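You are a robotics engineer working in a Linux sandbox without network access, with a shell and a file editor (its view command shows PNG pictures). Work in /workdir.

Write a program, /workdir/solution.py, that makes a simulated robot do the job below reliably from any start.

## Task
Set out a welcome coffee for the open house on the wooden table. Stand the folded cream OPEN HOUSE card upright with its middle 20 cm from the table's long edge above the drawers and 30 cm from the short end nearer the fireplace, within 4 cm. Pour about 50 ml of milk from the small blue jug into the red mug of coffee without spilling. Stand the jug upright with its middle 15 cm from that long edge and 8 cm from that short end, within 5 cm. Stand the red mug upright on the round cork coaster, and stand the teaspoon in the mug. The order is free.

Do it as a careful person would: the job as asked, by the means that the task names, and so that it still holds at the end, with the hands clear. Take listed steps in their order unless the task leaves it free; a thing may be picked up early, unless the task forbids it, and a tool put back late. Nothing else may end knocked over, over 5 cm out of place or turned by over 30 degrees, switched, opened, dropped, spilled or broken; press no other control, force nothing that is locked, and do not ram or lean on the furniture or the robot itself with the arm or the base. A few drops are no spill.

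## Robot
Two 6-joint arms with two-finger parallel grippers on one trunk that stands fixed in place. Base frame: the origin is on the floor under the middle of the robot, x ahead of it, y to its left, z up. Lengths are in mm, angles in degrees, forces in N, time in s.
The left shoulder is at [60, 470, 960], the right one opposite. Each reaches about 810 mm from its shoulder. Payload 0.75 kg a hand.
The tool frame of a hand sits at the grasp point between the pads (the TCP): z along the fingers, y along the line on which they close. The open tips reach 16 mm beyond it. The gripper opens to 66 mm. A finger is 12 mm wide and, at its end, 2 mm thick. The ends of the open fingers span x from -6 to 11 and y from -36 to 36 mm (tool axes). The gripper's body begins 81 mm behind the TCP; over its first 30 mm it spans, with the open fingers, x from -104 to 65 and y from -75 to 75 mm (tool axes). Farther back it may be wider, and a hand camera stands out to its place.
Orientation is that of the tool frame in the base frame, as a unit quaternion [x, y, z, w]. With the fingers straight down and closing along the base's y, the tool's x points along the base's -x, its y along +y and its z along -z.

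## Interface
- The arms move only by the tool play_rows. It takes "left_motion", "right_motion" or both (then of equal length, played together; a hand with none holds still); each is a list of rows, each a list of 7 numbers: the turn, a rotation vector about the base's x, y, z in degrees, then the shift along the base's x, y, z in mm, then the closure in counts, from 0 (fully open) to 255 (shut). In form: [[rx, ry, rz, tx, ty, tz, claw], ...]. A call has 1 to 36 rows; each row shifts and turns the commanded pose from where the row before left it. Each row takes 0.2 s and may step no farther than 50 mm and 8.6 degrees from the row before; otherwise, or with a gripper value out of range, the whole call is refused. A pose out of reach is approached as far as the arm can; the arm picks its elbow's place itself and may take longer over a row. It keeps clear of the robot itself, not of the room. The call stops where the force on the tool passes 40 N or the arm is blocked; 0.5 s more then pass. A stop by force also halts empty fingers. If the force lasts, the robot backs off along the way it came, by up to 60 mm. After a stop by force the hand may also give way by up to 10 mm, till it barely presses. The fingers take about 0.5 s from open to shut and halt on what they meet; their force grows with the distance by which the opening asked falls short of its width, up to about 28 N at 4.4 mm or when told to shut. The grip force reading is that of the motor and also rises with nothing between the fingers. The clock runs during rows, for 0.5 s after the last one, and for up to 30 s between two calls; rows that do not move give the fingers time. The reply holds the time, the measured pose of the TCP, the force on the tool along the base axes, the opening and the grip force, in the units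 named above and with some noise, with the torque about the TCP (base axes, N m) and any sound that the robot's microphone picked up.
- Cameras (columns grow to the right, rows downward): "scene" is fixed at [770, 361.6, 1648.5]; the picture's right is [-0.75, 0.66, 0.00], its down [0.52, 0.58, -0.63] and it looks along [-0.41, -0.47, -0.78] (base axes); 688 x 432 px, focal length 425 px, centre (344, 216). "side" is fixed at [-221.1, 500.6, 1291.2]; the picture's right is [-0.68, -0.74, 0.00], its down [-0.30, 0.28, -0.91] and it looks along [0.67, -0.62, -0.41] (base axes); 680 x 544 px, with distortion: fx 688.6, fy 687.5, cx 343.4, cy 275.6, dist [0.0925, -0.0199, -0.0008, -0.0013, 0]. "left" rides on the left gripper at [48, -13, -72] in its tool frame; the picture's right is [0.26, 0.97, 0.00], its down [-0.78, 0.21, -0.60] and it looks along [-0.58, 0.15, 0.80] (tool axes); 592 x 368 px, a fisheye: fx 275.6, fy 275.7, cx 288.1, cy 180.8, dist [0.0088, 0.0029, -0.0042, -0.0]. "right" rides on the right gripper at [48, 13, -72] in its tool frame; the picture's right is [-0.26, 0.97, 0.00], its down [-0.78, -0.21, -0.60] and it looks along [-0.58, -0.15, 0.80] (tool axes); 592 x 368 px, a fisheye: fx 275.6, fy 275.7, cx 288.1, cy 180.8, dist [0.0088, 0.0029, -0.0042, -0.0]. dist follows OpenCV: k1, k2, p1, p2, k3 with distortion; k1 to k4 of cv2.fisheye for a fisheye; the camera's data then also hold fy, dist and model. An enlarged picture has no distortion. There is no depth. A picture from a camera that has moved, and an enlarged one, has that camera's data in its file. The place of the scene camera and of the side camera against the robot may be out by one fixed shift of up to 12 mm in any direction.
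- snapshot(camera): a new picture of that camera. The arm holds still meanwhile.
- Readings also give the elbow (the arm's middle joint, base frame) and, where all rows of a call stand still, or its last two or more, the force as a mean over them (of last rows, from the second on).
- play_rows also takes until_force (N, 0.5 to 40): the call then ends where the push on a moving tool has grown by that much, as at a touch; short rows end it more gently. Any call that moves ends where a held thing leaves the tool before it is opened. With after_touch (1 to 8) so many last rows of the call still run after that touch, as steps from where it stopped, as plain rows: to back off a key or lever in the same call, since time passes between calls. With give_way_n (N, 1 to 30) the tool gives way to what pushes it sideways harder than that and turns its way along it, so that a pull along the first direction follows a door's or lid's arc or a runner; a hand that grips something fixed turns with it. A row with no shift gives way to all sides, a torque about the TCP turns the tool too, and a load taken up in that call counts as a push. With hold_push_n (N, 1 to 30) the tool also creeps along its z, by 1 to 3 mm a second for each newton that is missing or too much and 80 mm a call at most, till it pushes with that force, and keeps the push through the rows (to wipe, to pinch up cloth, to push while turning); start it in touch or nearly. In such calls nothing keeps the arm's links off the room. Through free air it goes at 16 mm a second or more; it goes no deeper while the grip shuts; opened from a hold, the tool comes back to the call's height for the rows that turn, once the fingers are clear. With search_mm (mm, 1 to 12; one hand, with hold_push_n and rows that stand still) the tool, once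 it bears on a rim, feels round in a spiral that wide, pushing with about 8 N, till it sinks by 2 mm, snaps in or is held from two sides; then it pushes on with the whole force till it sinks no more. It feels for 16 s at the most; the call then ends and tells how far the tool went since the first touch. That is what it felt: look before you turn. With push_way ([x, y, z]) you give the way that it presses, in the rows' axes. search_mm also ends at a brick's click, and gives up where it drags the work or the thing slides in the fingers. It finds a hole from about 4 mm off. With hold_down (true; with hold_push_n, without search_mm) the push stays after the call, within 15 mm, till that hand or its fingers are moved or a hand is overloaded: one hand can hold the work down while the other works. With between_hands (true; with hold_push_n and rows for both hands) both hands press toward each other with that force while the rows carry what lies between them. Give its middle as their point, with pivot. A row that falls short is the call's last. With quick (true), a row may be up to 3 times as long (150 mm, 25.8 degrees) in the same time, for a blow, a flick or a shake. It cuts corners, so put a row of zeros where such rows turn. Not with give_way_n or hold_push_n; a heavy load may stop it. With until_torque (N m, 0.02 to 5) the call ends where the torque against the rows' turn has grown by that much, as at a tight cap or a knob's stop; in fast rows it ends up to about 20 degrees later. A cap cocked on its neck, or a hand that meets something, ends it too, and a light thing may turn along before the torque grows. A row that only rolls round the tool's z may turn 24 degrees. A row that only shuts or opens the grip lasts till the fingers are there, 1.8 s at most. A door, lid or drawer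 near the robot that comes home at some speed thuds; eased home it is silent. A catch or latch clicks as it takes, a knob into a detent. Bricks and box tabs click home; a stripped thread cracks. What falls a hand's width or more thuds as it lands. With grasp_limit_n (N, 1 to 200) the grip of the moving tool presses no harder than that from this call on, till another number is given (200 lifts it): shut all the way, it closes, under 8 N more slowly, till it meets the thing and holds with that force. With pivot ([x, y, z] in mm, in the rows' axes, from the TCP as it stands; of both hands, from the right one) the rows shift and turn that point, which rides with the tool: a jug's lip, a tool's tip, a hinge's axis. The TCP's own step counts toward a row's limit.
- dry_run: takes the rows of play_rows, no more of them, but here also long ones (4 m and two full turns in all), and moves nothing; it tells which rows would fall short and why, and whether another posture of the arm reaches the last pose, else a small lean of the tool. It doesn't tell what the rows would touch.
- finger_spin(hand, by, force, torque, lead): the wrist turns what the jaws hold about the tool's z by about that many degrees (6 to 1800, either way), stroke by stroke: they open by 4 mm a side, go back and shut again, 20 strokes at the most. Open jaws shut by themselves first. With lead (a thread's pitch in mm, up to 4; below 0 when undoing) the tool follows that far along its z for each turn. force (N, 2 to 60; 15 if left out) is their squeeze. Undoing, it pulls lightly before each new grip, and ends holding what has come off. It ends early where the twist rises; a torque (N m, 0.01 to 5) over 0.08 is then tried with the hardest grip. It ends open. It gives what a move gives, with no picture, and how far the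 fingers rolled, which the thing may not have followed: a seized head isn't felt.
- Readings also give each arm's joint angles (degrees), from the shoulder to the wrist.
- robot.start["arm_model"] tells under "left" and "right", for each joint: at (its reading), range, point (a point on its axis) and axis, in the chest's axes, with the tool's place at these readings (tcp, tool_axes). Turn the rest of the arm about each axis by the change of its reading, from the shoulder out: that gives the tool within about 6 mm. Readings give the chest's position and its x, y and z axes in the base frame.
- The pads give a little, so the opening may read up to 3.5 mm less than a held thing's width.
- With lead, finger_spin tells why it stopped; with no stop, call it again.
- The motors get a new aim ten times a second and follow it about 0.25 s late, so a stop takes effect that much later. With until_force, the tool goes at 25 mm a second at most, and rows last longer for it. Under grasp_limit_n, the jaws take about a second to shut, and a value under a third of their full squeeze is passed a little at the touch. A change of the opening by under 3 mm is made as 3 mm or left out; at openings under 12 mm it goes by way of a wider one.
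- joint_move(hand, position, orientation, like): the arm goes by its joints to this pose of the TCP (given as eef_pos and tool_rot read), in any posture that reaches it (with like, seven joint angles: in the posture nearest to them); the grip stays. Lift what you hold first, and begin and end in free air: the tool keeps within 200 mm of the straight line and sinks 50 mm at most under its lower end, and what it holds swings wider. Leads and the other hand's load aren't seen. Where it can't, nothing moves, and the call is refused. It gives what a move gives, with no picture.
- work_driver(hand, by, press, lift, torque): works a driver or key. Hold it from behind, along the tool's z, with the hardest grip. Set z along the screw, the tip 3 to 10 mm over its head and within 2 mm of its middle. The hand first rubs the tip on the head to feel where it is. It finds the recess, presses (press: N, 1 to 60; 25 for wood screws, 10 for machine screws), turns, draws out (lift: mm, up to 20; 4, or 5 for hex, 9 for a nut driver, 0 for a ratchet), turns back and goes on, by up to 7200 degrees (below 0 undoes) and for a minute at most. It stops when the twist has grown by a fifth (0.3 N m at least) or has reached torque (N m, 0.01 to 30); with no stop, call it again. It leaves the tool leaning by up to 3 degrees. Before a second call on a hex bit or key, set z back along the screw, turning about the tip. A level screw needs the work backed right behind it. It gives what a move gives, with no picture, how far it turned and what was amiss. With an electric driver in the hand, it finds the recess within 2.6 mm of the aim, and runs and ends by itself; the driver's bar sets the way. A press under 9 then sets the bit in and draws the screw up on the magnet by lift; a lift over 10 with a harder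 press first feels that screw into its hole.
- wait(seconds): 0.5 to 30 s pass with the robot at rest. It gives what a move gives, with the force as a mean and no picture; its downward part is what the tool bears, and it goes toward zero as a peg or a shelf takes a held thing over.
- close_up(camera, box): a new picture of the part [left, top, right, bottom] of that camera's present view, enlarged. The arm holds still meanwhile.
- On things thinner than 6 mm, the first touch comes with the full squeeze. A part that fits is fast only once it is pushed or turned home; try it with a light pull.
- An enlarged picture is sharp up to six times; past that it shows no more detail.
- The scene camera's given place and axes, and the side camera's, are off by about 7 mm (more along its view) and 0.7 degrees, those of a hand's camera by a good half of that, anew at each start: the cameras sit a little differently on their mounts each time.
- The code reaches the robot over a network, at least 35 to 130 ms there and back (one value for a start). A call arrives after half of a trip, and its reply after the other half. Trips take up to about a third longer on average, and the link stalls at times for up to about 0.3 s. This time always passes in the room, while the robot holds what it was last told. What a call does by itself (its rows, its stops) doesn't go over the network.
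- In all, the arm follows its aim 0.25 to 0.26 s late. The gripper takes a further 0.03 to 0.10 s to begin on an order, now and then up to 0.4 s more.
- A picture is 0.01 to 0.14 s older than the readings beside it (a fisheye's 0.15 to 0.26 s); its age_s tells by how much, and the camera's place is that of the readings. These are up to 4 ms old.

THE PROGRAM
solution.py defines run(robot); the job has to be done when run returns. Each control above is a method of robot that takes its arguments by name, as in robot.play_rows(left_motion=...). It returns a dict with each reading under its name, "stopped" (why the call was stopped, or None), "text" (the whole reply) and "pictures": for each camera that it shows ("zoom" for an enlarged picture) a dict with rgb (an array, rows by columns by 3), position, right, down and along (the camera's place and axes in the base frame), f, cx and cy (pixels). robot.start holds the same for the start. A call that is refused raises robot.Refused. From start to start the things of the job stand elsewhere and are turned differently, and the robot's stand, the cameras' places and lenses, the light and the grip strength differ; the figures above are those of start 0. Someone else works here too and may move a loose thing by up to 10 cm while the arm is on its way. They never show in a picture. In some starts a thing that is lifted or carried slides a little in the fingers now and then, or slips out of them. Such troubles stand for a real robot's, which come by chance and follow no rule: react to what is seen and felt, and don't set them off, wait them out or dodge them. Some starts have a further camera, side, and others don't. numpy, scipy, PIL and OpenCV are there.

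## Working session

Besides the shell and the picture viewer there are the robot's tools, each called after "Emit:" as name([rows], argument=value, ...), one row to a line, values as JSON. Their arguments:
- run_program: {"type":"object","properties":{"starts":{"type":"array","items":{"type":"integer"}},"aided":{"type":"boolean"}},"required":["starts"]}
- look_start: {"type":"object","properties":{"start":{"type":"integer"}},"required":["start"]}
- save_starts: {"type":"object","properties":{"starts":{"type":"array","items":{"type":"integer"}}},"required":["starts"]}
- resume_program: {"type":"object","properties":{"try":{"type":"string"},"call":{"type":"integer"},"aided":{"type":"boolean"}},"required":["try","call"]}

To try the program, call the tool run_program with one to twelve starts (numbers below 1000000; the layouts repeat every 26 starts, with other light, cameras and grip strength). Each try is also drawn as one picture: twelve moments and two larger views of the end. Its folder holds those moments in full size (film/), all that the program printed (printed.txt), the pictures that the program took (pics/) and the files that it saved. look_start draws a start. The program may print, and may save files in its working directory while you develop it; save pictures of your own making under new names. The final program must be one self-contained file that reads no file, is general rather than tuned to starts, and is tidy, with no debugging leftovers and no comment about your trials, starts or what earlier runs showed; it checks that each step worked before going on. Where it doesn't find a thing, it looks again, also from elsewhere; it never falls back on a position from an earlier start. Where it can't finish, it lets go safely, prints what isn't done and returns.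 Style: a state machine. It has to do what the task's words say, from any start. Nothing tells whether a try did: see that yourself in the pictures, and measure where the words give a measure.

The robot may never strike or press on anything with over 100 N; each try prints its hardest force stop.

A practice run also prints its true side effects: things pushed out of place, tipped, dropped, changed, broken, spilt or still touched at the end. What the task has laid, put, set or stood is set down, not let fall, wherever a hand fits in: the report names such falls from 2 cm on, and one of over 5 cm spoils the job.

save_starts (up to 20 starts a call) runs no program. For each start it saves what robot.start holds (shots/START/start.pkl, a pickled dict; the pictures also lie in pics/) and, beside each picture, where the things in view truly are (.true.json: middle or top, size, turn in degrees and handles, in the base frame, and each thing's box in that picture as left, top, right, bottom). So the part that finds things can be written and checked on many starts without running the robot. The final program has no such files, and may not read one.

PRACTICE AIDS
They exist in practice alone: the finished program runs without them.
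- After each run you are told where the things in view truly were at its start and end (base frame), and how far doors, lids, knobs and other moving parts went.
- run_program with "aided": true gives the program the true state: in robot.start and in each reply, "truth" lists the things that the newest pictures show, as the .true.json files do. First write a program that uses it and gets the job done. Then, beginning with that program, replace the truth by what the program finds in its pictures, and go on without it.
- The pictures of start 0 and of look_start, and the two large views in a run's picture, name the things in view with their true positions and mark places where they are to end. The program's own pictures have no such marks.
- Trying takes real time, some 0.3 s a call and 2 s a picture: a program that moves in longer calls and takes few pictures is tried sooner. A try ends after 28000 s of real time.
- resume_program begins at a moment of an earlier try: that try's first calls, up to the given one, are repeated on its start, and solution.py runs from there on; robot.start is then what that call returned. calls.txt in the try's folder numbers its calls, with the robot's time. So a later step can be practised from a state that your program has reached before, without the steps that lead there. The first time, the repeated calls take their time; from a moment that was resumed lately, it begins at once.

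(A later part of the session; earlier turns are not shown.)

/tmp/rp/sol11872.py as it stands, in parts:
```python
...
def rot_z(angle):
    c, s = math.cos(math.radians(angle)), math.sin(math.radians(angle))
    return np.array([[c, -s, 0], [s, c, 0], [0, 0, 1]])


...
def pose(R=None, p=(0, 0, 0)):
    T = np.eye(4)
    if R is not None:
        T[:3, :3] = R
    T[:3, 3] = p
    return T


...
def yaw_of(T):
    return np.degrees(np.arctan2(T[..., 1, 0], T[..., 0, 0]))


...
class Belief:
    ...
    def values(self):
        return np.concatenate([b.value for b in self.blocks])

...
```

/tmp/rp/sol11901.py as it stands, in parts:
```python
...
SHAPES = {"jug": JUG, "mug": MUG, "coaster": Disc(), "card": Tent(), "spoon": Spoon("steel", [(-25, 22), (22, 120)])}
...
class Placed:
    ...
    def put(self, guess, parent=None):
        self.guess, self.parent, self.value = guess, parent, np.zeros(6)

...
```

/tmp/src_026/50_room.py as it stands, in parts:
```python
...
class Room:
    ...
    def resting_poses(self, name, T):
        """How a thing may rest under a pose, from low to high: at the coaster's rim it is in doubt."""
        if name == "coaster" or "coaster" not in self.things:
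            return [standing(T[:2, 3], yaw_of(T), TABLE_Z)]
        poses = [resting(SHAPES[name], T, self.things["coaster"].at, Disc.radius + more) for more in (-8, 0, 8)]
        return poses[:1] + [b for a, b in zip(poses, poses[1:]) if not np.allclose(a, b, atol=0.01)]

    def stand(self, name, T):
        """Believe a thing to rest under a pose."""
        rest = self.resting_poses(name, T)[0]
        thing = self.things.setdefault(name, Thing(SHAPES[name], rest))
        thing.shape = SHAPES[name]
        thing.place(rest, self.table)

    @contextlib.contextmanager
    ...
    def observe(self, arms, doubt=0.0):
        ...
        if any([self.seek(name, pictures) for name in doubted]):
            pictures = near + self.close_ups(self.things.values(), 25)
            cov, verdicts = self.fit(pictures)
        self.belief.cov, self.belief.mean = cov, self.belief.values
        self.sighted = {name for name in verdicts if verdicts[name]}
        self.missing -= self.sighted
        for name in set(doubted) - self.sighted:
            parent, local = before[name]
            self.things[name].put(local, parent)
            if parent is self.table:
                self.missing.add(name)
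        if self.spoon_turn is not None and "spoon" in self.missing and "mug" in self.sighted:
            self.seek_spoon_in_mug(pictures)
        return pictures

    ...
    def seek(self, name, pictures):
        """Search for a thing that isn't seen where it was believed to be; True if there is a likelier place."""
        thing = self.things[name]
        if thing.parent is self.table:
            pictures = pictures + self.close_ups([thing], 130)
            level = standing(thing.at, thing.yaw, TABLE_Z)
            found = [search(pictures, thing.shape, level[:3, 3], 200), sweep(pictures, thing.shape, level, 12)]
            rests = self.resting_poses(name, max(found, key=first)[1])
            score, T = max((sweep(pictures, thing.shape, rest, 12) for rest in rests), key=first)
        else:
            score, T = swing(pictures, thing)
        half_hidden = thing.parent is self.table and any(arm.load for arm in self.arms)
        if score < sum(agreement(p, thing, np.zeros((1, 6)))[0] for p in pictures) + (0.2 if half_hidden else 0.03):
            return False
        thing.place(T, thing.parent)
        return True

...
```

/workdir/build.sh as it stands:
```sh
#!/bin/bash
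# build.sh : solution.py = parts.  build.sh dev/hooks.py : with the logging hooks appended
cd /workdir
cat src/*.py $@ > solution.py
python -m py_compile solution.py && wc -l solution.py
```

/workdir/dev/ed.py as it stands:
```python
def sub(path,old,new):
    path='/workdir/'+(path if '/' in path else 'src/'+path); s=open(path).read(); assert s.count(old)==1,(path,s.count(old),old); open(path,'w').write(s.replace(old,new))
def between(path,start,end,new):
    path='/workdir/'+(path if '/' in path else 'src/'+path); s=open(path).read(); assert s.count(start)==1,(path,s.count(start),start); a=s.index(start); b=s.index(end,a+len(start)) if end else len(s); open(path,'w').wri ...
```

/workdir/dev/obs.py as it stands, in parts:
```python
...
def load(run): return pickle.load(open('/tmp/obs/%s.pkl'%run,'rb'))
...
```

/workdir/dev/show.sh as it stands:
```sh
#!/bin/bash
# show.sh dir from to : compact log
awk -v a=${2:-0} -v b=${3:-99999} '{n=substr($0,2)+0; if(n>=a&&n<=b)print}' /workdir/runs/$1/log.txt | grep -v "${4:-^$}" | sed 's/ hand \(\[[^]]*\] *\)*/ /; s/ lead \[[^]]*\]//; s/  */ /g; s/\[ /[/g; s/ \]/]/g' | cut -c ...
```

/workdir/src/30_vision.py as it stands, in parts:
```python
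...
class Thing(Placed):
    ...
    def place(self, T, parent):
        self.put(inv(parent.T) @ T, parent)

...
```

```bash
cd /workdir/dev && for r in 024_start268 024_start280 026_start284 023_start225; do grep "^S $r" /tmp/yaw4.txt | sort -k3 -n | cut -c12- | awk 'NR%2==0' | head -24; done
```

```text
268 135 table near   0 31 0.34 [0.18 0.16] far  168 31 0.30 [0.13 0.16] 
268 151 table near   0 31 0.33 [0.   0.18 0.14] far  -96 31 0.35 [0.16 0.08 0.12] 
268 165 hand near   3 31 0.34 [0.   0.2  0.14] far  -87 31 0.33 [0.11 0.08 0.14] 
268 180 hand near   0 31 0.37 [0.   0.01 0.36] far  -57 31 0.95 [0.43 0.15 0.37] !!
268 196 table near  -3 31 0.76 [0.4  0.02 0.34] far  -51 31 0.61 [0.08 0.13 0.39] 
268 205 table near   0 31 0.37 [0.   0.   0.37] far  111 31 0.42 [0.   0.31 0.11] 
268 226 table near   0 31 0.36 [0.   0.01 0.35] far  111 31 0.43 [0.   0.31 0.12] 
268 241 table near  12 31 0.10 [0.   0.05 0.05] far  111 31 0.42 [0.   0.32 0.11] !!
268 261 table near  12 31 0.05 [0.   0.05 0.  ] far -150 31 0.32 [0.   0.32 0.  ] !!
268 270 table near   0 31 0.41 [0.01 0.4 ] far  -48 31 0.55 [0.14 0.41] !!
268 285 table near   0 31 0.37 [0.   0.01 0.36] far  -48 31 0.54 [0.   0.15 0.39] !!
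268 303 hand near   0 31 0.33 [0.   0.01 0.33] far   90 31 0.69 [0.32 0.28 0.1 ] !!
268 319 hand near  -6 31 0.27 [0.   0.12 0.15] far   84 31 0.45 [0.13 0.16 0.16] !!
268 335 table near   0 31 0.48 [0.2  0.13 0.14] far   84 31 0.54 [0.08 0.11 0.36] 
268 344 table near  -3 31 0.43 [0.11 0.14 0.18] far -144 31 0.50 [0.13 0.11 0.26] 
268 363 table near  -3 31 0.32 [0.   0.14 0.18] far   87 31 0.44 [0.   0.11 0.33] !!
268 387 table near  -3 31 0.46 [0.   0.14 0.14 0.17] far  117 31 0.63 [0.   0.03 0.12 0.48] !!
268 405 table near  -3 31 1.04 [0.57 0.15 0.15 0.18] far  -90 34 0.73 [0.14 0.05 0.1  0.5 ] 
268 428 table near   3 31 1.14 [0.74 0.12 0.13 0.15] far -129 31 0.63 [0.17 0.04 0.26 0.16] 
268 453 table near  -3 31 1.05 [0.62 0.16 0.14 0.13] far -120 31 0.58 [0.24 0.01 0.02 0.31] 
268 478 table near   0 31 0.96 [0.59 0.1  0.11 0.16] far -114 31 0.61 [0.24 0.02 0.03 0.32] 
268 502 table near   0 31 0.76 [0.43 0.1  0.07 0.16] far -114 31 0.69 [0.26 0.02 0.04 0.36] 
268 528 table near  -3 34 0.94 [0.69 0.12 0.06 0.12] far  -90 34 0.72 [0.17 0.08 0.08 0.44] 
268 549 table near  -3 31 0.42 [0.   0.15 0.09 0.19] far -165 22 1.02 [0.   0.47 0.1  0.6 ] !!
280 137 table near   3 31 0.26 [0.15 0.11] far -180 25 0.69 [0.22 0.57] !!
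280 158 table near -12 31 0.00 [0. 0. 0.] far -180 31 0.54 [0.   0.   0.54] !!
280 183 table near -12 31 0.00 [0. 0. 0.] far -180 31 0.56 [0.   0.   0.56] !!
280 197 table near   6 31 0.19 [0.   0.19 0.  ] far -162 31 0.28 [0.   0.18 0.1 ] 
280 222 table near   6 31 0.19 [0.   0.19 0.  ] far  -90 31 0.30 [0.   0.19 0.11] !!
280 231 table near   6 31 0.25 [0.   0.19 0.06] far -177 31 0.63 [0.02 0.13 0.48] !!
280 252 table near  -9 31 0.18 [0.   0.05 0.12] far -108 34 0.46 [0.2  0.24 0.06] !!
280 267 hand near  12 31 0.29 [0.   0.2  0.09] far -108 31 0.66 [0.07 0.13 0.46] !!
280 283 hand near  12 31 0.39 [0.   0.31 0.08] far -174 31 0.39 [0.01 0.09 0.28] 
280 292 table near   9 31 0.40 [0.28 0.11] far  138 31 0.72 [0.6  0.13] !!
280 307 table near   6 31 1.04 [0.68 0.3  0.05] far  138 31 0.76 [0.09 0.55 0.12] 
280 322 table near   9 31 0.39 [0.   0.29 0.1 ] far  138 31 0.73 [0.05 0.56 0.13] !!
280 343 table near   3 34 1.33 [0.71 0.28 0.35 0.04] far -144 31 0.83 [0.08 0.14 0.13 0.48] 
280 365 table near   0 34 0.90 [0.41 0.18 0.27 0.1 ] far  138 31 0.81 [0.   0.15 0.55 0.11] 
280 390 table near  -9 34 0.56 [0.27 0.14 0.19 0.02] far -162 31 0.90 [0.08 0.09 0.06 0.68] !!
280 414 table near  -6 34 0.62 [0.29 0.14 0.2  0.03] far -156 28 0.66 [0.12 0.02 0.13 0.44] 
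280 440 table near   9 34 0.56 [0.   0.2  0.34 0.06] far  -96 28 0.63 [0.46 0.08 0.04 0.1 ] 
280 467 table near   0 34 0.70 [0.17 0.14 0.36 0.08] far  138 31 0.72 [0.   0.03 0.58 0.11] 
280 488 table near   9 31 0.57 [0.   0.17 0.28 0.12] far -135 28 0.88 [0.   0.11 0.11 0.7 ] !!
280 507 table near   9 31 0.42 [0.   0.29 0.13] far  138 28 0.79 [0.   0.69 0.16] !!
284 138 table near   0 31 0.71 [0.48 0.23] far  126 28 0.68 [0.07 0.66] 
284 152 table near   3 31 0.24 [0.   0.   0.24] far  -81 31 0.37 [0.21 0.07 0.09] !!
284 166 hand near   0 31 0.12 [0.   0.   0.12] far -111 31 0.39 [0.17 0.09 0.13] !!
284 185 hand near   0 34 0.43 [0.   0.38 0.1 ] far  -87 31 0.68 [0.47 0.07 0.13] !!
284 212 table near   9 31 0.32 [0.04 0.07 0.21] far -174 31 1.04 [0.   0.86 0.18] !!
284 221 table near  12 31 0.01 [0.   0.01 0.  ] far -174 34 0.84 [0.   0.89 0.  ] !!
284 243 table near -12 31 0.00 [0. 0. 0.] far  153 31 0.25 [0.   0.25 0.  ] !!
284 257 table near  12 31 0.07 [0.   0.07 0.  ] far -174 31 0.86 [0.   0.86 0.  ] !!
284 275 table near  12 31 0.26 [0.   0.08 0.18] far -174 31 1.05 [0.   0.86 0.18] !!
284 284 table near   9 31 0.28 [0.07 0.22] far -174 31 1.05 [0.86 0.19] !!
284 300 table near -12 31 0.23 [0.17 0.06 0.  ] far   30 31 0.47 [0.13 0.   0.33] !!
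284 312 table near  12 31 0.21 [0.07 0.15] far  168 34 0.63 [0.57 0.11] !!
284 327 table near -12 31 0.25 [0.17 0.08 0.  ] far  168 34 0.96 [0.37 0.58 0.06] !!
284 341 hand near   3 31 0.25 [0.14 0.11 0.  ] far   39 34 0.34 [0.   0.01 0.38] 
284 357 hand near  -3 34 0.25 [0.16 0.14 0.  ] far   30 31 0.40 [0.31 0.1  0.  ] !!
284 376 table near   6 34 0.52 [0.1  0.06 0.41] far  171 31 0.78 [0.31 0.19 0.29] !!
284 386 table near   3 22 0.44 [0.05 0.05 0.49] far  117 31 0.65 [0.12 0.18 0.35] !!
284 406 table near   3 22 0.41 [0.   0.   0.56] far  114 31 0.34 [0.   0.   0.34] 
284 422 table near   3 22 0.47 [0.   0.04 0.   0.58] far  114 31 0.45 [0.   0.12 0.   0.32] 
284 442 table near   3 22 0.46 [0.   0.05 0.03 0.52] far  117 31 0.58 [0.   0.08 0.18 0.33] !!
284 469 table near   3 22 0.52 [0.   0.06 0.03 0.58] far   66 34 0.54 [0.   0.32 0.   0.26] 
284 495 table near   6 34 0.52 [0.   0.06 0.05 0.46] far   69 34 0.70 [0.01 0.31 0.01 0.42] !!
284 519 table near   6 31 0.46 [0.   0.02 0.04 0.4 ] far   57 34 0.44 [0.01 0.13 0.03 0.32] 
284 543 table near   6 31 0.47 [0.   0.02 0.05 0.4 ] far   51 31 0.70 [0.01 0.21 0.05 0.43] !!
225 243 table near   0 31 0.60 [0.54 0.06] far  -27 31 0.23 [0.07 0.16] 
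225 257 table near -12 31 0.18 [0.   0.   0.18] far  -81 34 0.34 [0.12 0.08 0.19] !!
225 276 hand near -12 31 0.24 [0.   0.   0.24] far  -69 34 0.37 [0.15 0.09 0.18] !!
225 288 hand near -12 31 0.24 [0.   0.   0.24] far -123 31 0.31 [0.21 0.06 0.04] 
225 307 table near -12 31 0.24 [0.07 0.   0.17] far  120 31 0.34 [0.08 0.06 0.2 ] !!
225 316 table near   3 31 0.61 [0.   0.59 0.03] far  135 31 0.31 [0.   0.05 0.26] 
225 334 table near   3 31 0.53 [0.   0.5  0.03] far  135 31 0.33 [0.   0.04 0.28] 
225 347 table near   3 34 0.61 [0.   0.63 0.02] far  132 25 0.32 [0.   0.06 0.37] 
225 362 table near   3 31 0.61 [0.   0.58 0.03] far  132 25 0.32 [0.   0.06 0.36] 
225 371 table near   3 31 0.59 [0.56 0.03] far  132 25 0.33 [0.05 0.38] 
225 384 table near   3 34 0.62 [0.   0.67 0.  ] far   51 31 0.14 [0.   0.14 0.  ] 
225 402 table near   3 34 0.65 [0.  0.7 0. ] far  -54 31 0.27 [0.   0.27 0.  ] 
225 420 table near   3 31 0.59 [0.   0.59 0.  ] far   30 31 0.14 [0.   0.14 0.  ] 
225 429 table near   3 31 0.60 [0.  0.6 0. ] far  -45 31 0.15 [0.   0.06 0.09] 
225 446 table near   3 31 0.59 [0.   0.59 0.  ] far   30 31 0.14 [0.   0.14 0.  ] 
225 465 table near   3 31 0.59 [0.   0.59 0.  ] far   30 31 0.12 [0.   0.12 0.  ] 
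225 483 table near   3 31 0.61 [0.   0.61 0.  ] far   63 31 0.13 [0.   0.13 0.  ] 
225 492 table near   3 31 0.61 [0.58 0.04] far  132 25 0.34 [0.06 0.38] 
225 506 table near -12 31 0.16 [0.   0.   0.16] far  132 25 0.37 [0.08 0.01 0.38] !!
225 525 hand near  -9 31 0.12 [0.   0.   0.12] far  126 31 0.42 [0.14 0.   0.28] !!
225 539 hand near   9 31 0.10 [0.  0.  0.1] far  144 31 0.49 [0.13 0.   0.36] !!
225 554 table near   6 31 0.10 [0.  0.  0.1] far  111 31 0.69 [0.18 0.   0.52] !!
225 563 table near   3 34 0.98 [0.32 0.65 0.06] far  126 28 0.68 [0.21 0.03 0.49] 
225 582 table near  12 31 0.11 [0.   0.   0.11] far  111 31 0.55 [0.03 0.   0.52] !!
```

```bash
cd /workdir && grep -a "seek [a-z]* True" runs/0[12]*/log.txt | sed 's/  */ /g; s/\[ /[/g' | awk '{n=split($0,a,"["); split(a[n],b,"[] ]"); t=sqrt(b[4]^2+b[5]^2); if (t>15) print}' | cut -c6-170 | head -40
```

```text
020_start52/log.txt:[90 181] seek spoon True 0.36 -> 0.75 [-0. -0. -91.9 -116. 92. 0. ]
020_start52/log.txt:[371 513] seek coaster True 0.04 -> 1.07 [0.1 -0.1 0.1 20. 32. 0.4]
020_start52/log.txt:[387 527] seek coaster True -0.01 -> 0.71 [0. -0. 0. 10. 50. 0.]
020_start52/log.txt:[403 541] seek coaster True 0.05 -> 0.74 [0. -0. 0. 18. 24. -0.]
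020_start54/log.txt:[261 366] seek card True 0.00 -> 0.23 [0. 0. 54.7 -132. 116. -0. ]
020_start54/log.txt:[268 373] seek card True -0.00 -> 0.22 [0. -0. -6.7 -92. 56. -0. ]
020_start54/log.txt:[278 388] seek card True -0.00 -> 0.26 [0. -0. 41.7 -140. 120. -0. ]
020_start54/log.txt:[288 395] seek card True 0.37 -> 0.42 [0. -0. -3. -80. -80. 0.]
020_start54/log.txt:[309 424] seek card True 0.13 -> 0.21 [0. -0. 87.3 72. -84. 0. ]
020_start54/log.txt:[318 430] seek card True 0.12 -> 0.21 [0. -0. 99.2 56. -68. 0. ]
020_start54/log.txt:[328 437] seek card True 0.13 -> 0.21 [0. -0. 99.2 56. -68. 0. ]
020_start54/log.txt:[339 458] seek card True 0.24 -> 0.26 [-0. 0. 99.2 52. -72. 0. ]
020_start54/log.txt:[349 465] seek card True 0.24 -> 0.25 [-0. 0. 99.2 52. -72. 0. ]
020_start54/log.txt:[358 472] seek card True 0.25 -> 0.28 [-0. 0. 99.3 52. -72. -0. ]
020_start54/log.txt:[368 479] seek card True 0.24 -> 0.28 [-0. 0. 99.3 52. -72. -0. ]
020_start54/log.txt:[378 500] seek card True 0.24 -> 0.27 [-0. 0. 81.4 64. -88. 0. ]
020_start54/log.txt:[388 507] seek card True 0.24 -> 0.28 [-0. 0. 81.3 64. -88. 0. ]
020_start68/log.txt:[111 186] seek spoon True 0.28 -> 1.79 [-0. -0. 14.7 -12. -20. 0. ]
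022_start68/log.txt:[203 324] seek card True -0.01 -> 1.91 [-0.1 0.2 -2.3 -32. 72. -0.1]
023_start222/log.txt:[221 399] seek card True 0.02 -> 1.06 [-0.1 0. 0.1 48. -88. -0. ]
023_start225/log.txt:[418 565] seek card True -0.01 -> 1.63 [0. 0. 0.8 -20. -24. 0. ]
023_start52/log.txt:[342 608] seek card True -0.03 -> 0.83 [-0. 0. -3.3 68. -52. -0.1]
024_start269/log.txt:[78 137] seek spoon True 0.61 -> 1.92 [-0. 0. 7.4 -20. 4. 0. ]
024_start269/log.txt:[132 193] seek spoon True 0.27 -> 2.23 [0. 0. 16.8 16. -8. -0. ]
026_start269/log.txt:[132 209] seek card True -0.06 -> 1.15 [-0. -0.1 9.9 60. -68. -0.1] lean 0.0 z 0.0
```

```bash
cd /workdir/dev && cat > t_tmp.py <<'EOF'
from ed import *
sub('50_room.py','''    def stand(self, name, T):
        """Believe a thing to rest under a pose."""
        rest = self.resting_poses(name, T)[0]
        thing = self.things.setdefault(name, Thing(SHAPES[name], rest))
        thing.shape = SHAPES[name]
        thing.place(rest, self.table)
''','''    def revise(self, thing, T, parent):
        """Believe a thing to be in another pose. A standing mug that seems turned was rather misjudged before,
        so the spoon in it goes on leaning the same way."""
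        for rider in self.things.values():
            if rider.parent is thing and thing.parent is self.table:
                rider.put(pose(rot_z(thing.yaw - yaw_of(T))) @ rider.local, thing)
        thing.place(T, parent)

    def stand(self, name, T):
        """Believe a thing to rest under a pose."""
        rest = self.resting_poses(name, T)[0]
        thing = self.things.setdefault(name, Thing(SHAPES[name], rest))
        thing.shape = SHAPES[name]
        self.revise(thing, rest, self.table)
''')
sub('50_room.py','''            self.things[name].put(local, parent)
            if parent''','''            self.revise(self.things[name], parent.T @ local, parent)
            if parent''')
sub('50_room.py','''        thing.place(T, thing.parent)
        return True''','''        self.revise(thing, T, thing.parent)
        return True''')
EOF
python t_tmp.py; cd ..; awk 'length>120{print FILENAME": "FNR}' src/*.py; ./build.sh dev/hooks.py
```

```text
2537 solution.py
```

```bash
cd /workdir && for s in $(ls shots | sort -n); do ls shots/$s/pics 2>/dev/null | grep -q side || echo -n "$s "; done; echo; for d in runs/02[2-6]*; do [ -f $d/calls.pkl ] && python - <<EOF
import pickle
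c=pickle.load(open("$d/calls.pkl","rb"))
print("$d"[5:], 'side' in c[2]['pictures'], end='; ')
EOF
done
```

```text
022_start218 True; 022_start224 True; 022_start52 True; 022_start54 True; 022_start63 True; 022_start68 True; 023_start213 True; 023_start218 True; 023_start222 True; 023_start225 True; 023_start227 True; 023_start52 True; 024_start266 True; 024_start268 True; 024_start269 True; 024_start278 True; 024_start280 True; 024_start281 True; 025_start269 False; 026_start261 True; 026_start263 True; 026_start264 True; 026_start267 True; 026_start269 True; 026_start283 True; 026_start284 True; 026_start285 True; 
```

Emit:
run_program(starts=[272,273,275,282,286,288,291,296])

```text
start 272: the program ran to its end; ended at 685 s after 571 calls; force stops 0; side effects: none; picture: runs/027_start272/film.png
truly, at the start (base frame, mm): open house sign middle [482.0, -13.0, 788.0], turned -67.0 degrees; milk jug middle [310.0, 197.0, 810.0], turned 45.0 degrees; mug middle [366.0, 90.0, 807.0], turned -166.0 degrees; coaster top [453.0, 198.0, 766.0], turned 45.0 degrees; teaspoon middle [431.0, 304.0, 767.0], turned 135.0 degrees; coffee mug top [383.0, 95.0, 767.0], turned -166.0 degrees; coaster middle [453.0, 198.0, 763.0], turned 45.0 degrees; sign-in sheet middle [603.0, 377.0, 763.0], its own corners [[428.0, 355.0, 763.0], [581.0, 202.0, 764.0], [779.0, 399.0, 764.0], [626.0, 552.0, 764.0]], 100% lying open
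truly, at the end (base frame, mm): open house sign middle [546.0, 117.0, 788.0], turned -75.0 degrees; milk jug middle [351.0, 229.0, 810.0], turned -121.0 degrees; mug middle [448.0, 214.0, 813.0], turned 103.0 degrees; coaster top [453.0, 198.0, 766.0], turned 45.0 degrees; teaspoon middle [443.0, 206.0, 832.0], turned -47.0 degrees; coffee mug top [452.0, 196.0, 773.0], turned 103.0 degrees; sign-in sheet middle [603.0, 377.0, 763.0], its own corners [[428.0, 355.0, 763.0], [581.0, 202.0, 764.0], [779.0, 399.0, 764.0], [626.0, 552.0, 764.0]], 100% lying open
truly, parts that move: clipboard clip turns from -6 (shut) to 28 (open) degrees: -4.5 at the start, -4.5 to -4.5 on the way, -4.5 at the end; left table drawer slides from 0 (shut) to 330 (open) mm: 0 at the start, 0 to 0 on the way, 0 at the end; ink pad lid turns from 0 (shut) to 178 (open) degrees: 178 at the start, 178 to 178 on the way, 178 at the end; red zero key slides from 0 (shut) to 6 (open) mm: -0 at the start, -0 to -0 on the way, -0 at the end; count key slides from 0 (shut) to 6 (open) mm: -0 at the start, -0 to -0 on the way, -0 at the end; left number wheel turns from 0 (shut) to 360 (open) degrees: 0 at the start, 0 to 0 on the way, 0 at the end; middle number wheel turns from 0 (shut) to 360 (open) degrees: 0 at the start, 0 to 0 on the way, 0 at the end; tens wheel turns from -10 (shut) to 334 (open) degrees: -0 at the start, -0 to -0 on the way, -0 at the end
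things are not where they were
carry: the left arm was stopped: stopped in row 7 (left hand): the held thing left the tool; the commanded pose is now the measured one
The coffee is set out (55 ml of milk poured)

start 273: the program ran to its end; ended at 625 s after 526 calls; force stops 0; side effects: none; picture: runs/027_start273/film.png
truly, at the start (base frame, mm): open house sign middle [598.0, 33.0, 788.0], turned -19.0 degrees; milk jug middle [268.0, 191.0, 810.0], turned 93.0 degrees; mug middle [389.0, 90.0, 807.0], turned -31.0 degrees; coaster top [453.0, 198.0, 766.0], turned 45.0 degrees; teaspoon middle [431.0, 304.0, 767.0], turned 135.0 degrees; coaster middle [453.0, 198.0, 763.0], turned 45.0 degrees
truly, at the end (base frame, mm): open house sign middle [545.0, 119.0, 788.0], turned -44.0 degrees; milk jug middle [348.0, 229.0, 810.0], turned -119.0 degrees; mug middle [471.0, 196.0, 813.0], turned 0.0 degrees; coaster top [453.0, 198.0, 766.0], turned 45.0 degrees; teaspoon middle [468.0, 201.0, 833.0], turned -172.0 degrees; coffee mug top [453.0, 196.0, 773.0], turned 0.0 degrees
truly, parts that move: left table drawer slides from 0 (shut) to 330 (open) mm: 0 at the start, 0 to 0 on the way, 0 at the end; clipboard clip turns from -6 (shut) to 28 (open) degrees: -4.5 at the start, -4.5 to -4.5 on the way, -4.5 at the end; ink pad lid turns from 0 (shut) to 178 (open) degrees: 178 at the start, 178 to 178 on the way, 178 at the end; red zero key slides from 0 (shut) to 6 (open) mm: -0 at the start, -0 to -0 on the way, -0 at the end; tens wheel turns from -10 (shut) to 334 (open) degrees: -0 at the start, -0 to -0 on the way, -0 at the end; count key slides from 0 (shut) to 6 (open) mm: -0 at the start, -0 to -0 on the way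, -0 at the end; ones wheel turns from -10 (shut) to 334 (open) degrees: -0 at the start, -0 to -0 on the way, -0 at the end; left number wheel turns from 0 (shut) to 360 (open) degrees: 0 at the start, 0 to 0 on the way, 0 at the end
carry: the left arm was stopped: stopped in row 12 (left hand): the held thing left the tool; the commanded pose is now the measured one
The coffee is set out (52 ml of milk poured)

start 275: the program ran to its end; ended at 647 s after 496 calls; force stops 0; side effects: none; picture: runs/027_start275/film.png
truly, at the start (base frame, mm): open house sign middle [549.0, 53.0, 788.0], turned 13.0 degrees; host's table top [1004.0, 14.0, 760.0], turned 45.0 degrees; milk jug middle [310.0, 267.0, 810.0], turned 45.0 degrees; mug middle [371.0, 160.0, 807.0], turned 14.0 degrees; coaster top [453.0, 269.0, 766.0], turned 45.0 degrees; teaspoon middle [431.0, 375.0, 767.0], turned 135.0 degrees; coffee mug top [354.0, 155.0, 767.0], turned 14.0 degrees; coaster middle [453.0, 269.0, 763.0], turned 45.0 degrees; sign-in sheet middle [603.0, 448.0, 763.0], its own corners [[428.0, 426.0, 763.0], [581.0, 273.0, 764.0], [779.0, 470.0, 764.0], [626.0, 623.0, 764.0]], 100% lying open; clipboard middle [615.0, 459.0, 769.0], turned 45.0 degrees
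truly, at the end (base frame, mm): open house sign middle [547.0, 189.0, 788.0], turned 15.0 degrees; milk jug middle [348.0, 300.0, 810.0], turned -119.0 degrees; mug middle [473.0, 274.0, 813.0], turned 16.0 degrees; coaster top [453.0, 268.0, 766.0], turned 45.0 degrees; teaspoon middle [464.0, 272.0, 830.0], turned -163.0 degrees; coffee mug top [455.0, 269.0, 773.0], turned 16.0 degrees; sign-in sheet middle [603.0, 448.0, 763.0], its own corners [[428.0, 426.0, 763.0], [581.0, 273.0, 764.0], [779.0, 470.0, 764.0], [626.0, 623.0, 764.0]], 100% lying open; clipboard middle [615.0, 459.0, 769.0], turned 45.0 degrees; coaster middle [453.0, 268.0, 763.0], turned 45.0 degrees
truly, parts that move: left table drawer slides from 0 (shut) to 330 (open) mm: 0 at the start, 0 to 0 on the way, 0 at the end; clipboard clip turns from -6 (shut) to 28 (open) degrees: -4.5 at the start, -4.5 to -4.5 on the way, -4.5 at the end; ink pad lid turns from 0 (shut) to 178 (open) degrees: 178 at the start, 178 to 178 on the way, 178 at the end; red zero key slides from 0 (shut) to 6 (open) mm: -0 at the start, -0 to -0 on the way, -0 at the end; count key slides from 0 (shut) to 6 (open) mm: -0 at the start, -0 to -0 on the way, -0 at the end; tens wheel turns from -10 (shut) to 334 (open) degrees: -0 at the start, -0 to -0 on the way, -0 at the end; ones wheel turns from -10 (shut) to 334 (open) degrees: -0 at the start, -0 to -0 on the way, -0 at the end
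The coffee is set out (49 ml of milk poured)

start 282: the program ran to its end; ended at 799 s after 665 calls; force stops 0; side effects: none; picture: runs/027_start282/film.png
truly, at the start (base frame, mm): open house sign middle [560.0, 47.0, 788.0], turned -157.0 degrees; milk jug middle [314.0, 233.0, 810.0], turned 73.0 degrees; mug middle [414.0, 107.0, 807.0], turned 59.0 degrees; coaster top [488.0, 233.0, 766.0], turned 45.0 degrees; teaspoon middle [467.0, 339.0, 767.0], turned 135.0 degrees; coffee mug top [405.0, 91.0, 767.0], turned 59.0 degrees; coaster middle [488.0, 233.0, 763.0], turned 45.0 degrees
truly, at the end (base frame, mm): open house sign middle [580.0, 150.0, 788.0], turned -149.0 degrees; milk jug middle [385.0, 270.0, 810.0], turned -120.0 degrees; mug middle [498.0, 247.0, 813.0], turned 60.0 degrees; coaster top [488.0, 233.0, 766.0], turned 45.0 degrees; teaspoon middle [496.0, 240.0, 831.0], turned -122.0 degrees; coffee mug top [489.0, 231.0, 773.0], turned 60.0 degrees
truly, parts that move: clipboard clip turns from -6 (shut) to 28 (open) degrees: -4.5 at the start, -4.5 to -4.5 on the way, -4.5 at the end; left table drawer slides from 0 (shut) to 330 (open) mm: 0 at the start, 0 to 0 on the way, 0 at the end; ink pad lid turns from 0 (shut) to 178 (open) degrees: 178 at the start, 178 to 178 on the way, 178 at the end; red zero key slides from 0 (shut) to 6 (open) mm: -0 at the start, -0 to -0 on the way, -0 at the end; count key slides from 0 (shut) to 6 (open) mm: -0 at the start, -0 to -0 on the way, -0 at the end; left number wheel turns from 0 (shut) to 360 (open) degrees: 0 at the start, 0 to 0 on the way, 0 at the end; middle number wheel turns from 0 (shut) to 360 (open) degrees: 0 at the start, 0 to 0 on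 the way, 0 at the end
carry: the left arm was stopped: stopped in row 5 (left hand): the held thing left the tool; the commanded pose is now the measured one
The coffee is set out (49 ml of milk poured)

start 286: the program ran to its end; ended at 1109 s after 782 calls; force stops 0; side effects: none; picture: runs/027_start286/film.png
truly, at the start (base frame, mm): open house sign middle [566.0, -91.0, 788.0], turned 117.0 degrees; milk jug middle [381.0, 126.0, 810.0], turned 45.0 degrees; mug middle [454.0, 41.0, 807.0], turned 135.0 degrees; coaster top [523.0, 127.0, 766.0], turned 45.0 degrees; teaspoon middle [502.0, 233.0, 767.0], turned 135.0 degrees; coffee mug top [467.0, 28.0, 767.0], turned 135.0 degrees; coaster middle [523.0, 127.0, 763.0], turned 45.0 degrees; sign-in sheet middle [674.0, 307.0, 763.0], its own corners [[499.0, 285.0, 763.0], [652.0, 132.0, 764.0], [849.0, 329.0, 764.0], [697.0, 482.0, 764.0]], 100% lying open
truly, at the end (base frame, mm): open house sign middle [617.0, 46.0, 788.0], turned 120.0 degrees; milk jug middle [418.0, 156.0, 810.0], turned -136.0 degrees; mug middle [543.0, 121.0, 813.0], turned -15.0 degrees; coaster top [523.0, 127.0, 766.0], turned 45.0 degrees; teaspoon middle [529.0, 136.0, 831.0], turned -77.0 degrees; coffee mug top [525.0, 125.0, 773.0], turned -15.0 degrees
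truly, parts that move: clipboard clip turns from -6 (shut) to 28 (open) degrees: -4.5 at the start, -4.5 to -4.5 on the way, -4.5 at the end; left table drawer slides from 0 (shut) to 330 (open) mm: 0 at the start, 0 to 0 on the way, 0 at the end; ink pad lid turns from 0 (shut) to 178 (open) degrees: 178 at the start, 178 to 178 on the way, 178 at the end; red zero key slides from 0 (shut) to 6 (open) mm: -0 at the start, -0 to -0 on the way, -0 at the end; count key slides from 0 (shut) to 6 (open) mm: -0 at the start, -0 to -0 on the way, -0 at the end; tens wheel turns from -10 (shut) to 334 (open) degrees: -0 at the start, -0 to -0 on the way, -0 at the end; ones wheel turns from -10 (shut) to 334 (open) degrees: -0 at the start, -0 to -0 on the way, -0 at the end; left number wheel turns from 0 (shut) to 360 (open) degrees: 0 at the start, 0 to 0 on the way, 0 at the end
carry: the left arm was stopped: stopped in row 8 (left hand): the held thing left the tool; the commanded pose is now the measured one
lift: the right arm was stopped: stopped in row 7 (right hand): the held thing left the tool; the commanded pose is now the measured one
the card has slid in the fingers
the card has slid in the fingers
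The coffee is set out (50 ml of milk poured)

start 288: the program ran to its end; ended at 750 s after 570 calls; force stops 0; side effects: none; picture: runs/027_start288/film.png
truly, at the start (base frame, mm): open house sign middle [468.0, 35.0, 788.0], turned 46.0 degrees; milk jug middle [345.0, 232.0, 810.0], turned 45.0 degrees; mug middle [401.0, 114.0, 807.0], turned 52.0 degrees; coaster top [488.0, 233.0, 766.0], turned 45.0 degrees; teaspoon middle [467.0, 339.0, 767.0], turned 135.0 degrees; coffee mug top [390.0, 100.0, 767.0], turned 52.0 degrees; coaster middle [488.0, 233.0, 763.0], turned 45.0 degrees; sign-in sheet middle [639.0, 413.0, 763.0], its own corners [[464.0, 391.0, 763.0], [616.0, 238.0, 764.0], [814.0, 435.0, 764.0], [661.0, 588.0, 764.0]], 100% lying open; clipboard middle [650.0, 424.0, 769.0], turned 45.0 degrees
truly, at the end (base frame, mm): open house sign middle [582.0, 153.0, 788.0], turned 105.0 degrees; milk jug middle [383.0, 267.0, 810.0], turned -120.0 degrees; mug middle [505.0, 244.0, 813.0], turned 30.0 degrees; coaster top [489.0, 235.0, 766.0], turned 46.0 degrees; teaspoon middle [506.0, 243.0, 835.0], turned -152.0 degrees; coffee mug top [489.0, 235.0, 773.0], turned 30.0 degrees
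truly, parts that move: clipboard clip turns from -6 (shut) to 28 (open) degrees: -4.5 at the start, -4.5 to -4.5 on the way, -4.5 at the end; left table drawer slides from 0 (shut) to 330 (open) mm: 0 at the start, 0 to 0 on the way, 0 at the end; ink pad lid turns from 0 (shut) to 178 (open) degrees: 178 at the start, 178 to 178 on the way, 178 at the end; red zero key slides from 0 (shut) to 6 (open) mm: -0 at the start, -0 to -0 on the way, -0 at the end; count key slides from 0 (shut) to 6 (open) mm: -0 at the start, -0 to -0 on the way, -0 at the end
The coffee is set out (50 ml of milk poured)

start 291: the program ran to its end; ended at 800 s after 631 calls; force stops 0; side effects: none; picture: runs/027_start291/film.png
truly, at the start (base frame, mm): open house sign middle [533.0, -60.0, 788.0], turned 23.0 degrees; milk jug middle [310.0, 197.0, 810.0], turned 45.0 degrees; mug middle [392.0, 75.0, 807.0], turned -48.0 degrees; coaster top [453.0, 198.0, 766.0], turned 45.0 degrees; teaspoon middle [431.0, 304.0, 767.0], turned 135.0 degrees; coffee mug top [380.0, 88.0, 767.0], turned -48.0 degrees; coaster middle [453.0, 198.0, 763.0], turned 45.0 degrees; sign-in sheet middle [603.0, 377.0, 763.0], its own corners [[428.0, 355.0, 763.0], [581.0, 202.0, 764.0], [779.0, 399.0, 764.0], [626.0, 552.0, 764.0]], 100% lying open
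truly, at the end (base frame, mm): open house sign middle [553.0, 105.0, 788.0], turned 101.0 degrees; milk jug middle [349.0, 233.0, 810.0], turned -120.0 degrees; mug middle [469.0, 203.0, 813.0], turned 30.0 degrees; coaster top [453.0, 198.0, 766.0], turned 45.0 degrees; teaspoon middle [471.0, 195.0, 834.0], turned -178.0 degrees; coffee mug top [453.0, 194.0, 773.0], turned 30.0 degrees
truly, parts that move: clipboard clip turns from -6 (shut) to 28 (open) degrees: -4.5 at the start, -4.5 to -4.5 on the way, -4.5 at the end; left table drawer slides from 0 (shut) to 330 (open) mm: 0 at the start, 0 to 0 on the way, 0 at the end; ink pad lid turns from 0 (shut) to 178 (open) degrees: 178 at the start, 178 to 178 on the way, 178 at the end; red zero key slides from 0 (shut) to 6 (open) mm: -0 at the start, -0 to -0 on the way, -0 at the end; count key slides from 0 (shut) to 6 (open) mm: -0 at the start, -0 to -0 on the way, -0 at the end; tens wheel turns from -10 (shut) to 334 (open) degrees: -0 at the start, -0 to -0 on the way, -0 at the end; ones wheel turns from -10 (shut) to 334 (open) degrees: -0 at the start, -0 to -0 on the way, -0 at the end; left number wheel turns from 0 (shut) to 360 (open) degrees: 0 at the start, 0 to 0 on the way, 0 at the end
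carry: the left arm was stopped: stopped in row 9 (left hand): the held thing left the tool; the commanded pose is now the measured one
the card has slid in the fingers
The coffee is set out (49 ml of milk poured)

start 296: the program ran to its end; ended at 737 s after 583 calls; force stops 0; side effects: none; picture: runs/027_start296/film.png
truly, at the start (base frame, mm): open house sign middle [496.0, -23.0, 788.0], turned 44.0 degrees; milk jug middle [269.0, 182.0, 810.0], turned 132.0 degrees; mug middle [395.0, 64.0, 807.0], turned 83.0 degrees; coaster top [453.0, 198.0, 766.0], turned 45.0 degrees; teaspoon middle [431.0, 304.0, 767.0], turned 135.0 degrees; coffee mug top [392.0, 46.0, 767.0], turned 83.0 degrees; coaster middle [453.0, 198.0, 763.0], turned 45.0 degrees; sign-in sheet middle [603.0, 377.0, 763.0], its own corners [[428.0, 355.0, 763.0], [581.0, 202.0, 764.0], [779.0, 399.0, 764.0], [626.0, 552.0, 764.0]], 100% lying open; clipboard middle [615.0, 389.0, 769.0], turned 45.0 degrees
truly, at the end (base frame, mm): open house sign middle [545.0, 118.0, 788.0], turned 106.0 degrees; milk jug middle [348.0, 230.0, 810.0], turned -119.0 degrees; mug middle [460.0, 215.0, 813.0], turned 76.0 degrees; coaster top [454.0, 197.0, 766.0], turned 44.0 degrees; teaspoon middle [468.0, 198.0, 831.0], turned -176.0 degrees; coffee mug top [456.0, 198.0, 773.0], turned 76.0 degrees
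truly, parts that move: left table drawer slides from 0 (shut) to 330 (open) mm: 0 at the start, 0 to 0 on the way, 0 at the end; clipboard clip turns from -6 (shut) to 28 (open) degrees: -4.5 at the start, -4.5 to -4.5 on the way, -4.5 at the end; red zero key slides from 0 (shut) to 6 (open) mm: -0 at the start, -0 to -0 on the way, -0 at the end; count key slides from 0 (shut) to 6 (open) mm: -0 at the start, -0 to -0 on the way, -0 at the end; tens wheel turns from -10 (shut) to 334 (open) degrees: -0 at the start, -0 to -0 on the way, -0 at the end; ones wheel turns from -10 (shut) to 334 (open) degrees: -0 at the start, -0 to -0 on the way, -0 at the end; ink pad lid turns from 0 (shut) to 178 (open) degrees: 178 at the start, 178 to 178 on the way, 178 at the end; left number wheel turns from 0 (shut) to 360 (open) degrees: 0 at the start, 0 to 0 on the way, 0 at the end
The coffee is set out (81 ml of milk poured)
```

```bash
cd /workdir && for d in runs/027_*; do echo $d $(grep -a ' level ' $d/log.txt | sed 's/.*level \([0-9.None]*\) .*tilt \([0-9.]*\)/\2:\1/' | tr '\n' ' '); done; grep -a -n "post_lookout" runs/027_start296/log.txt; dev/show.sh 027_start296 330 600 'go \|fit ' | head -90
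```

```text
runs/027_start272 0.0:61.07 40.0:60.96 45.0:60.88 50.0:60.86 55.0:60.79 60.0:60.8 65.0:64.58 70.0:70.07 72.3:72.0 73.4:72.21 74.4:72.51 75.4:74.6 0.0:74.98
runs/027_start273 0.0:61.29 40.0:61.27 45.0:61.29 50.0:61.25 55.0:61.3 60.0:63.23 65.0:69.74 67.7:72.85 68.7:74.4 0.0:74.49
runs/027_start275 0.0:61.01 40.0:60.84 45.0:60.92 50.0:60.91 55.0:60.77 60.0:63.82 65.0:71.26 66.5:73.34 0.0:73.5
runs/027_start282 0.0:61.08 40.0:61.21 45.0:61.18 50.0:61.13 55.0:61.18 60.0:61.17 65.0:61.81 70.0:68.92 73.1:72.2 74.1:73.02 75.1:73.65 0.0:73.52
runs/027_start286 0.0:61.27 40.0:61.26 45.0:61.21 50.0:61.25 55.0:61.24 60.0:61.27 65.0:63.73 70.0:69.57 72.8:72.35 73.8:72.93 74.8:73.92 0.0:73.93
runs/027_start288 0.0:61.26 40.0:61.25 45.0:61.2 50.0:61.24 55.0:61.24 60.0:61.27 65.0:67.77 68.9:72.03 70.1:73.86 0.0:73.89
runs/027_start291 0.0:61.08 40.0:61.13 45.0:61.06 50.0:61.12 55.0:61.09 60.0:64.35 65.0:70.69 66.9:73.22 0.0:73.35
runs/027_start296 0.0:61.11 40.0:81.67 0.0:81.56
270:[455   591] == post_lookout jug cpu 145
[331 470] obs l 
[344 482] obs l 
[353 490] obs l 
[353 490] == grasp card cpu 134
[354 493] fingers (0, 7) -> 19.2
[354 493] == lift card cpu 134
[360 497] obs l HELD card slid [-0.1 -0.1 0.2 0.5 1.1 0.3] lean 0.4 low 20.4 w 19.2 tips 1.3 
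[360 497] == carry card cpu 134
[366 503] obs l HELD card slid [0. -0. 0. -0.2 0.1 -0.6] lean 0.7 low 20.9 w 19.2 tips 1.6 
[373 509] obs l HELD card slid [-0. -0.1 -0. -0.1 -0. -0.1] lean 0.8 low 17.9 w 19.2 tips 1.7 
[373 509] == lower card cpu 135
[385 521] obs l HELD card slid [0. 0.5 -0.1 0.4 -0. -0.] lean 0.3 low -0.5 w 19.2 tips 1.6 
[385 521] == release card cpu 136
[386 523] fingers (40, 7) -> 40.0
[386 523] == withdraw card cpu 136
[391 526] obs l 
[391 526] == inspect card cpu 136
[394 531] obs 
[394 531] == choose cpu 137
[394 531] errand mug left aim lean 0 at [-9.6 35.9 90.] leeway 41 move 5 1 s
[394 531] == approach mug cpu 138
[395 534] fingers (26,) -> 26.0
[400 539] obs l 
[408 546] obs l 
[414 551] obs l 
[414 551] == grasp mug cpu 139
[415 553] fingers (0, 200) -> 4.8
[415 553] == lift mug cpu 139
[422 558] obs l HELD mug slid [0.5 0.2 -1.9 -0.7 -0.8 -0.4] lean 1.3 low 17.9 w 4.8 tips 1.2 
[422 558] == carry mug cpu 140
[429 565] obs l HELD mug slid [-0.2 -0.2 -0. -0.4 0.2 0.5] lean 1.2 low 22.7 w 4.8 tips 1.0 
[435 570] obs l HELD mug slid [0.1 -0.2 0.5 -0.4 0. -0.7] lean 0.7 low 24.8 w 4.8 tips 1.2 
[435 570] == lower mug cpu 141
[446 581] obs l HELD mug slid [0.1 0.2 -0.3 0.3 -0.5 0.3] lean 0.5 low 6.0 w 4.8 tips 0.9 
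[446 581] == release mug cpu 142
[447 583] fingers (26, 200) -> 26.0
[447 583] == withdraw mug cpu 142
[452 587] obs l 
[452 587] == inspect mug cpu 143
[455 591] obs 
[455 591] == choose cpu 143
[455 591] errand jug left aim lean 0 at [23.7 -15.7 90.] leeway 42 move 24 2 s
[455 591] == post_lookout jug cpu 145
[461 605] obs r 
[464 605] level 61.11 in 35.0..80.0 61.0:0.57 61.0:0.84 81.2:0.16 tilt 0.0
[464 605] == approach jug cpu 147
[465 607] fingers (26,) -> 26.0
[471 618] obs l 
[478 624] obs l 
[484 629] obs l 
[484 629] == grasp jug cpu 149
[485 631] fingers (0, 200) -> 4.4
[485 631] == lift jug cpu 149
[493 636] obs lr HELD jug slid [1.1 -0.1 1.9 -1.2 -3.8 1.1] lean 1.2 low 18.9 w 4.4 tips 1.1 
[493 636] == carry jug cpu 149
[505 650] obs lr HELD jug slid [0.1 -0. -0.2 -0.2 0.1 0.6] lean 1.0 low 23.6 w 4.4 tips 1.1 
[516 663] obs lr HELD jug slid [0.4 0.3 -0.1 0.4 -0.3 -0.5] lean 0.5 low 25.4 w 4.4 tips 0.6 
[516 663] == pour jug cpu 151
[528 681] obs lr HELD jug slid [-0.9 0. 0.5 0.2 1. -0.1] lean 39.3 low 58.5 w 4.4 tips 1.1 
[531 681] level 81.67 in 59.6..147.9 61.0:0.30 82.5:0.06 81.0:0.15 tilt 40.0
[531 681] == straighten jug cpu 152
[540 693] obs lr HELD jug slid [0.8 0.3 -0.3 0.3 -0.8 0.1] lean 0.4 low 26.6 w 4.4 tips 0.6 
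[543 693] level 81.56 in 80.2..87.7 62.0:0.61 30.0:0.00 81.0:0.15 tilt 0.0
[543 693] == carry jug cpu 152
[552 701] obs lr HELD jug slid [0.3 -0.2 -0.2 -0.2 -0.5 -0.1] lean 0.5 low 23.7 w 4.4 tips 0.6 
[560 708] obs lr HELD jug slid [0.2 0.4 1.3 0.3 0. 0.6] lean 0.3 low 21.8 w 4.4 tips 1.1 
[560 708] == lower jug cpu 154
[572 718] obs lr HELD jug slid [-0.4 1.1 -0.1 1.5 0.4 -0.3] lean 0.6 low 1.0 w 4.4 tips 1.2 
[572 718] == release jug cpu 155
[573 720] fingers (26, 200) -> 26.4
[573 720] == withdraw jug cpu 155
[578 724] obs l 
[578 724] == inspect jug cpu 155
[583 737] obs 
[583 737] == choose cpu 155
[583 737] == check cpu 155
[583 737] == choose cpu 155
[583 737] == finish cpu 155
[583 737] == report cpu 155
[583 737] END poured 81.0 card[199.8 300.5] coaster[192.1 179.9] jug[158.2 77.2] mug[193.6 181.5] spoon[190. 178.6]
```

```bash
cd /workdir && python -c "
import cv2,numpy as np
ims=[cv2.imread('runs/027_start296/v%dlev.jpg'%n) for n in (464,531,543)]
w=max(i.shape[1] for i in ims)
im=np.vstack([np.pad(i,((0,0),(0,w-i.shape[1]),(0,0))) for i in ims]); print(im.shape)
cv2.imwrite('/tmp/a.png',cv2.resize(im,None,fx=0.85,fy=0.85,interpolation=cv2.INTER_AREA))"
```

```text
(1776, 1960, 3)
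```

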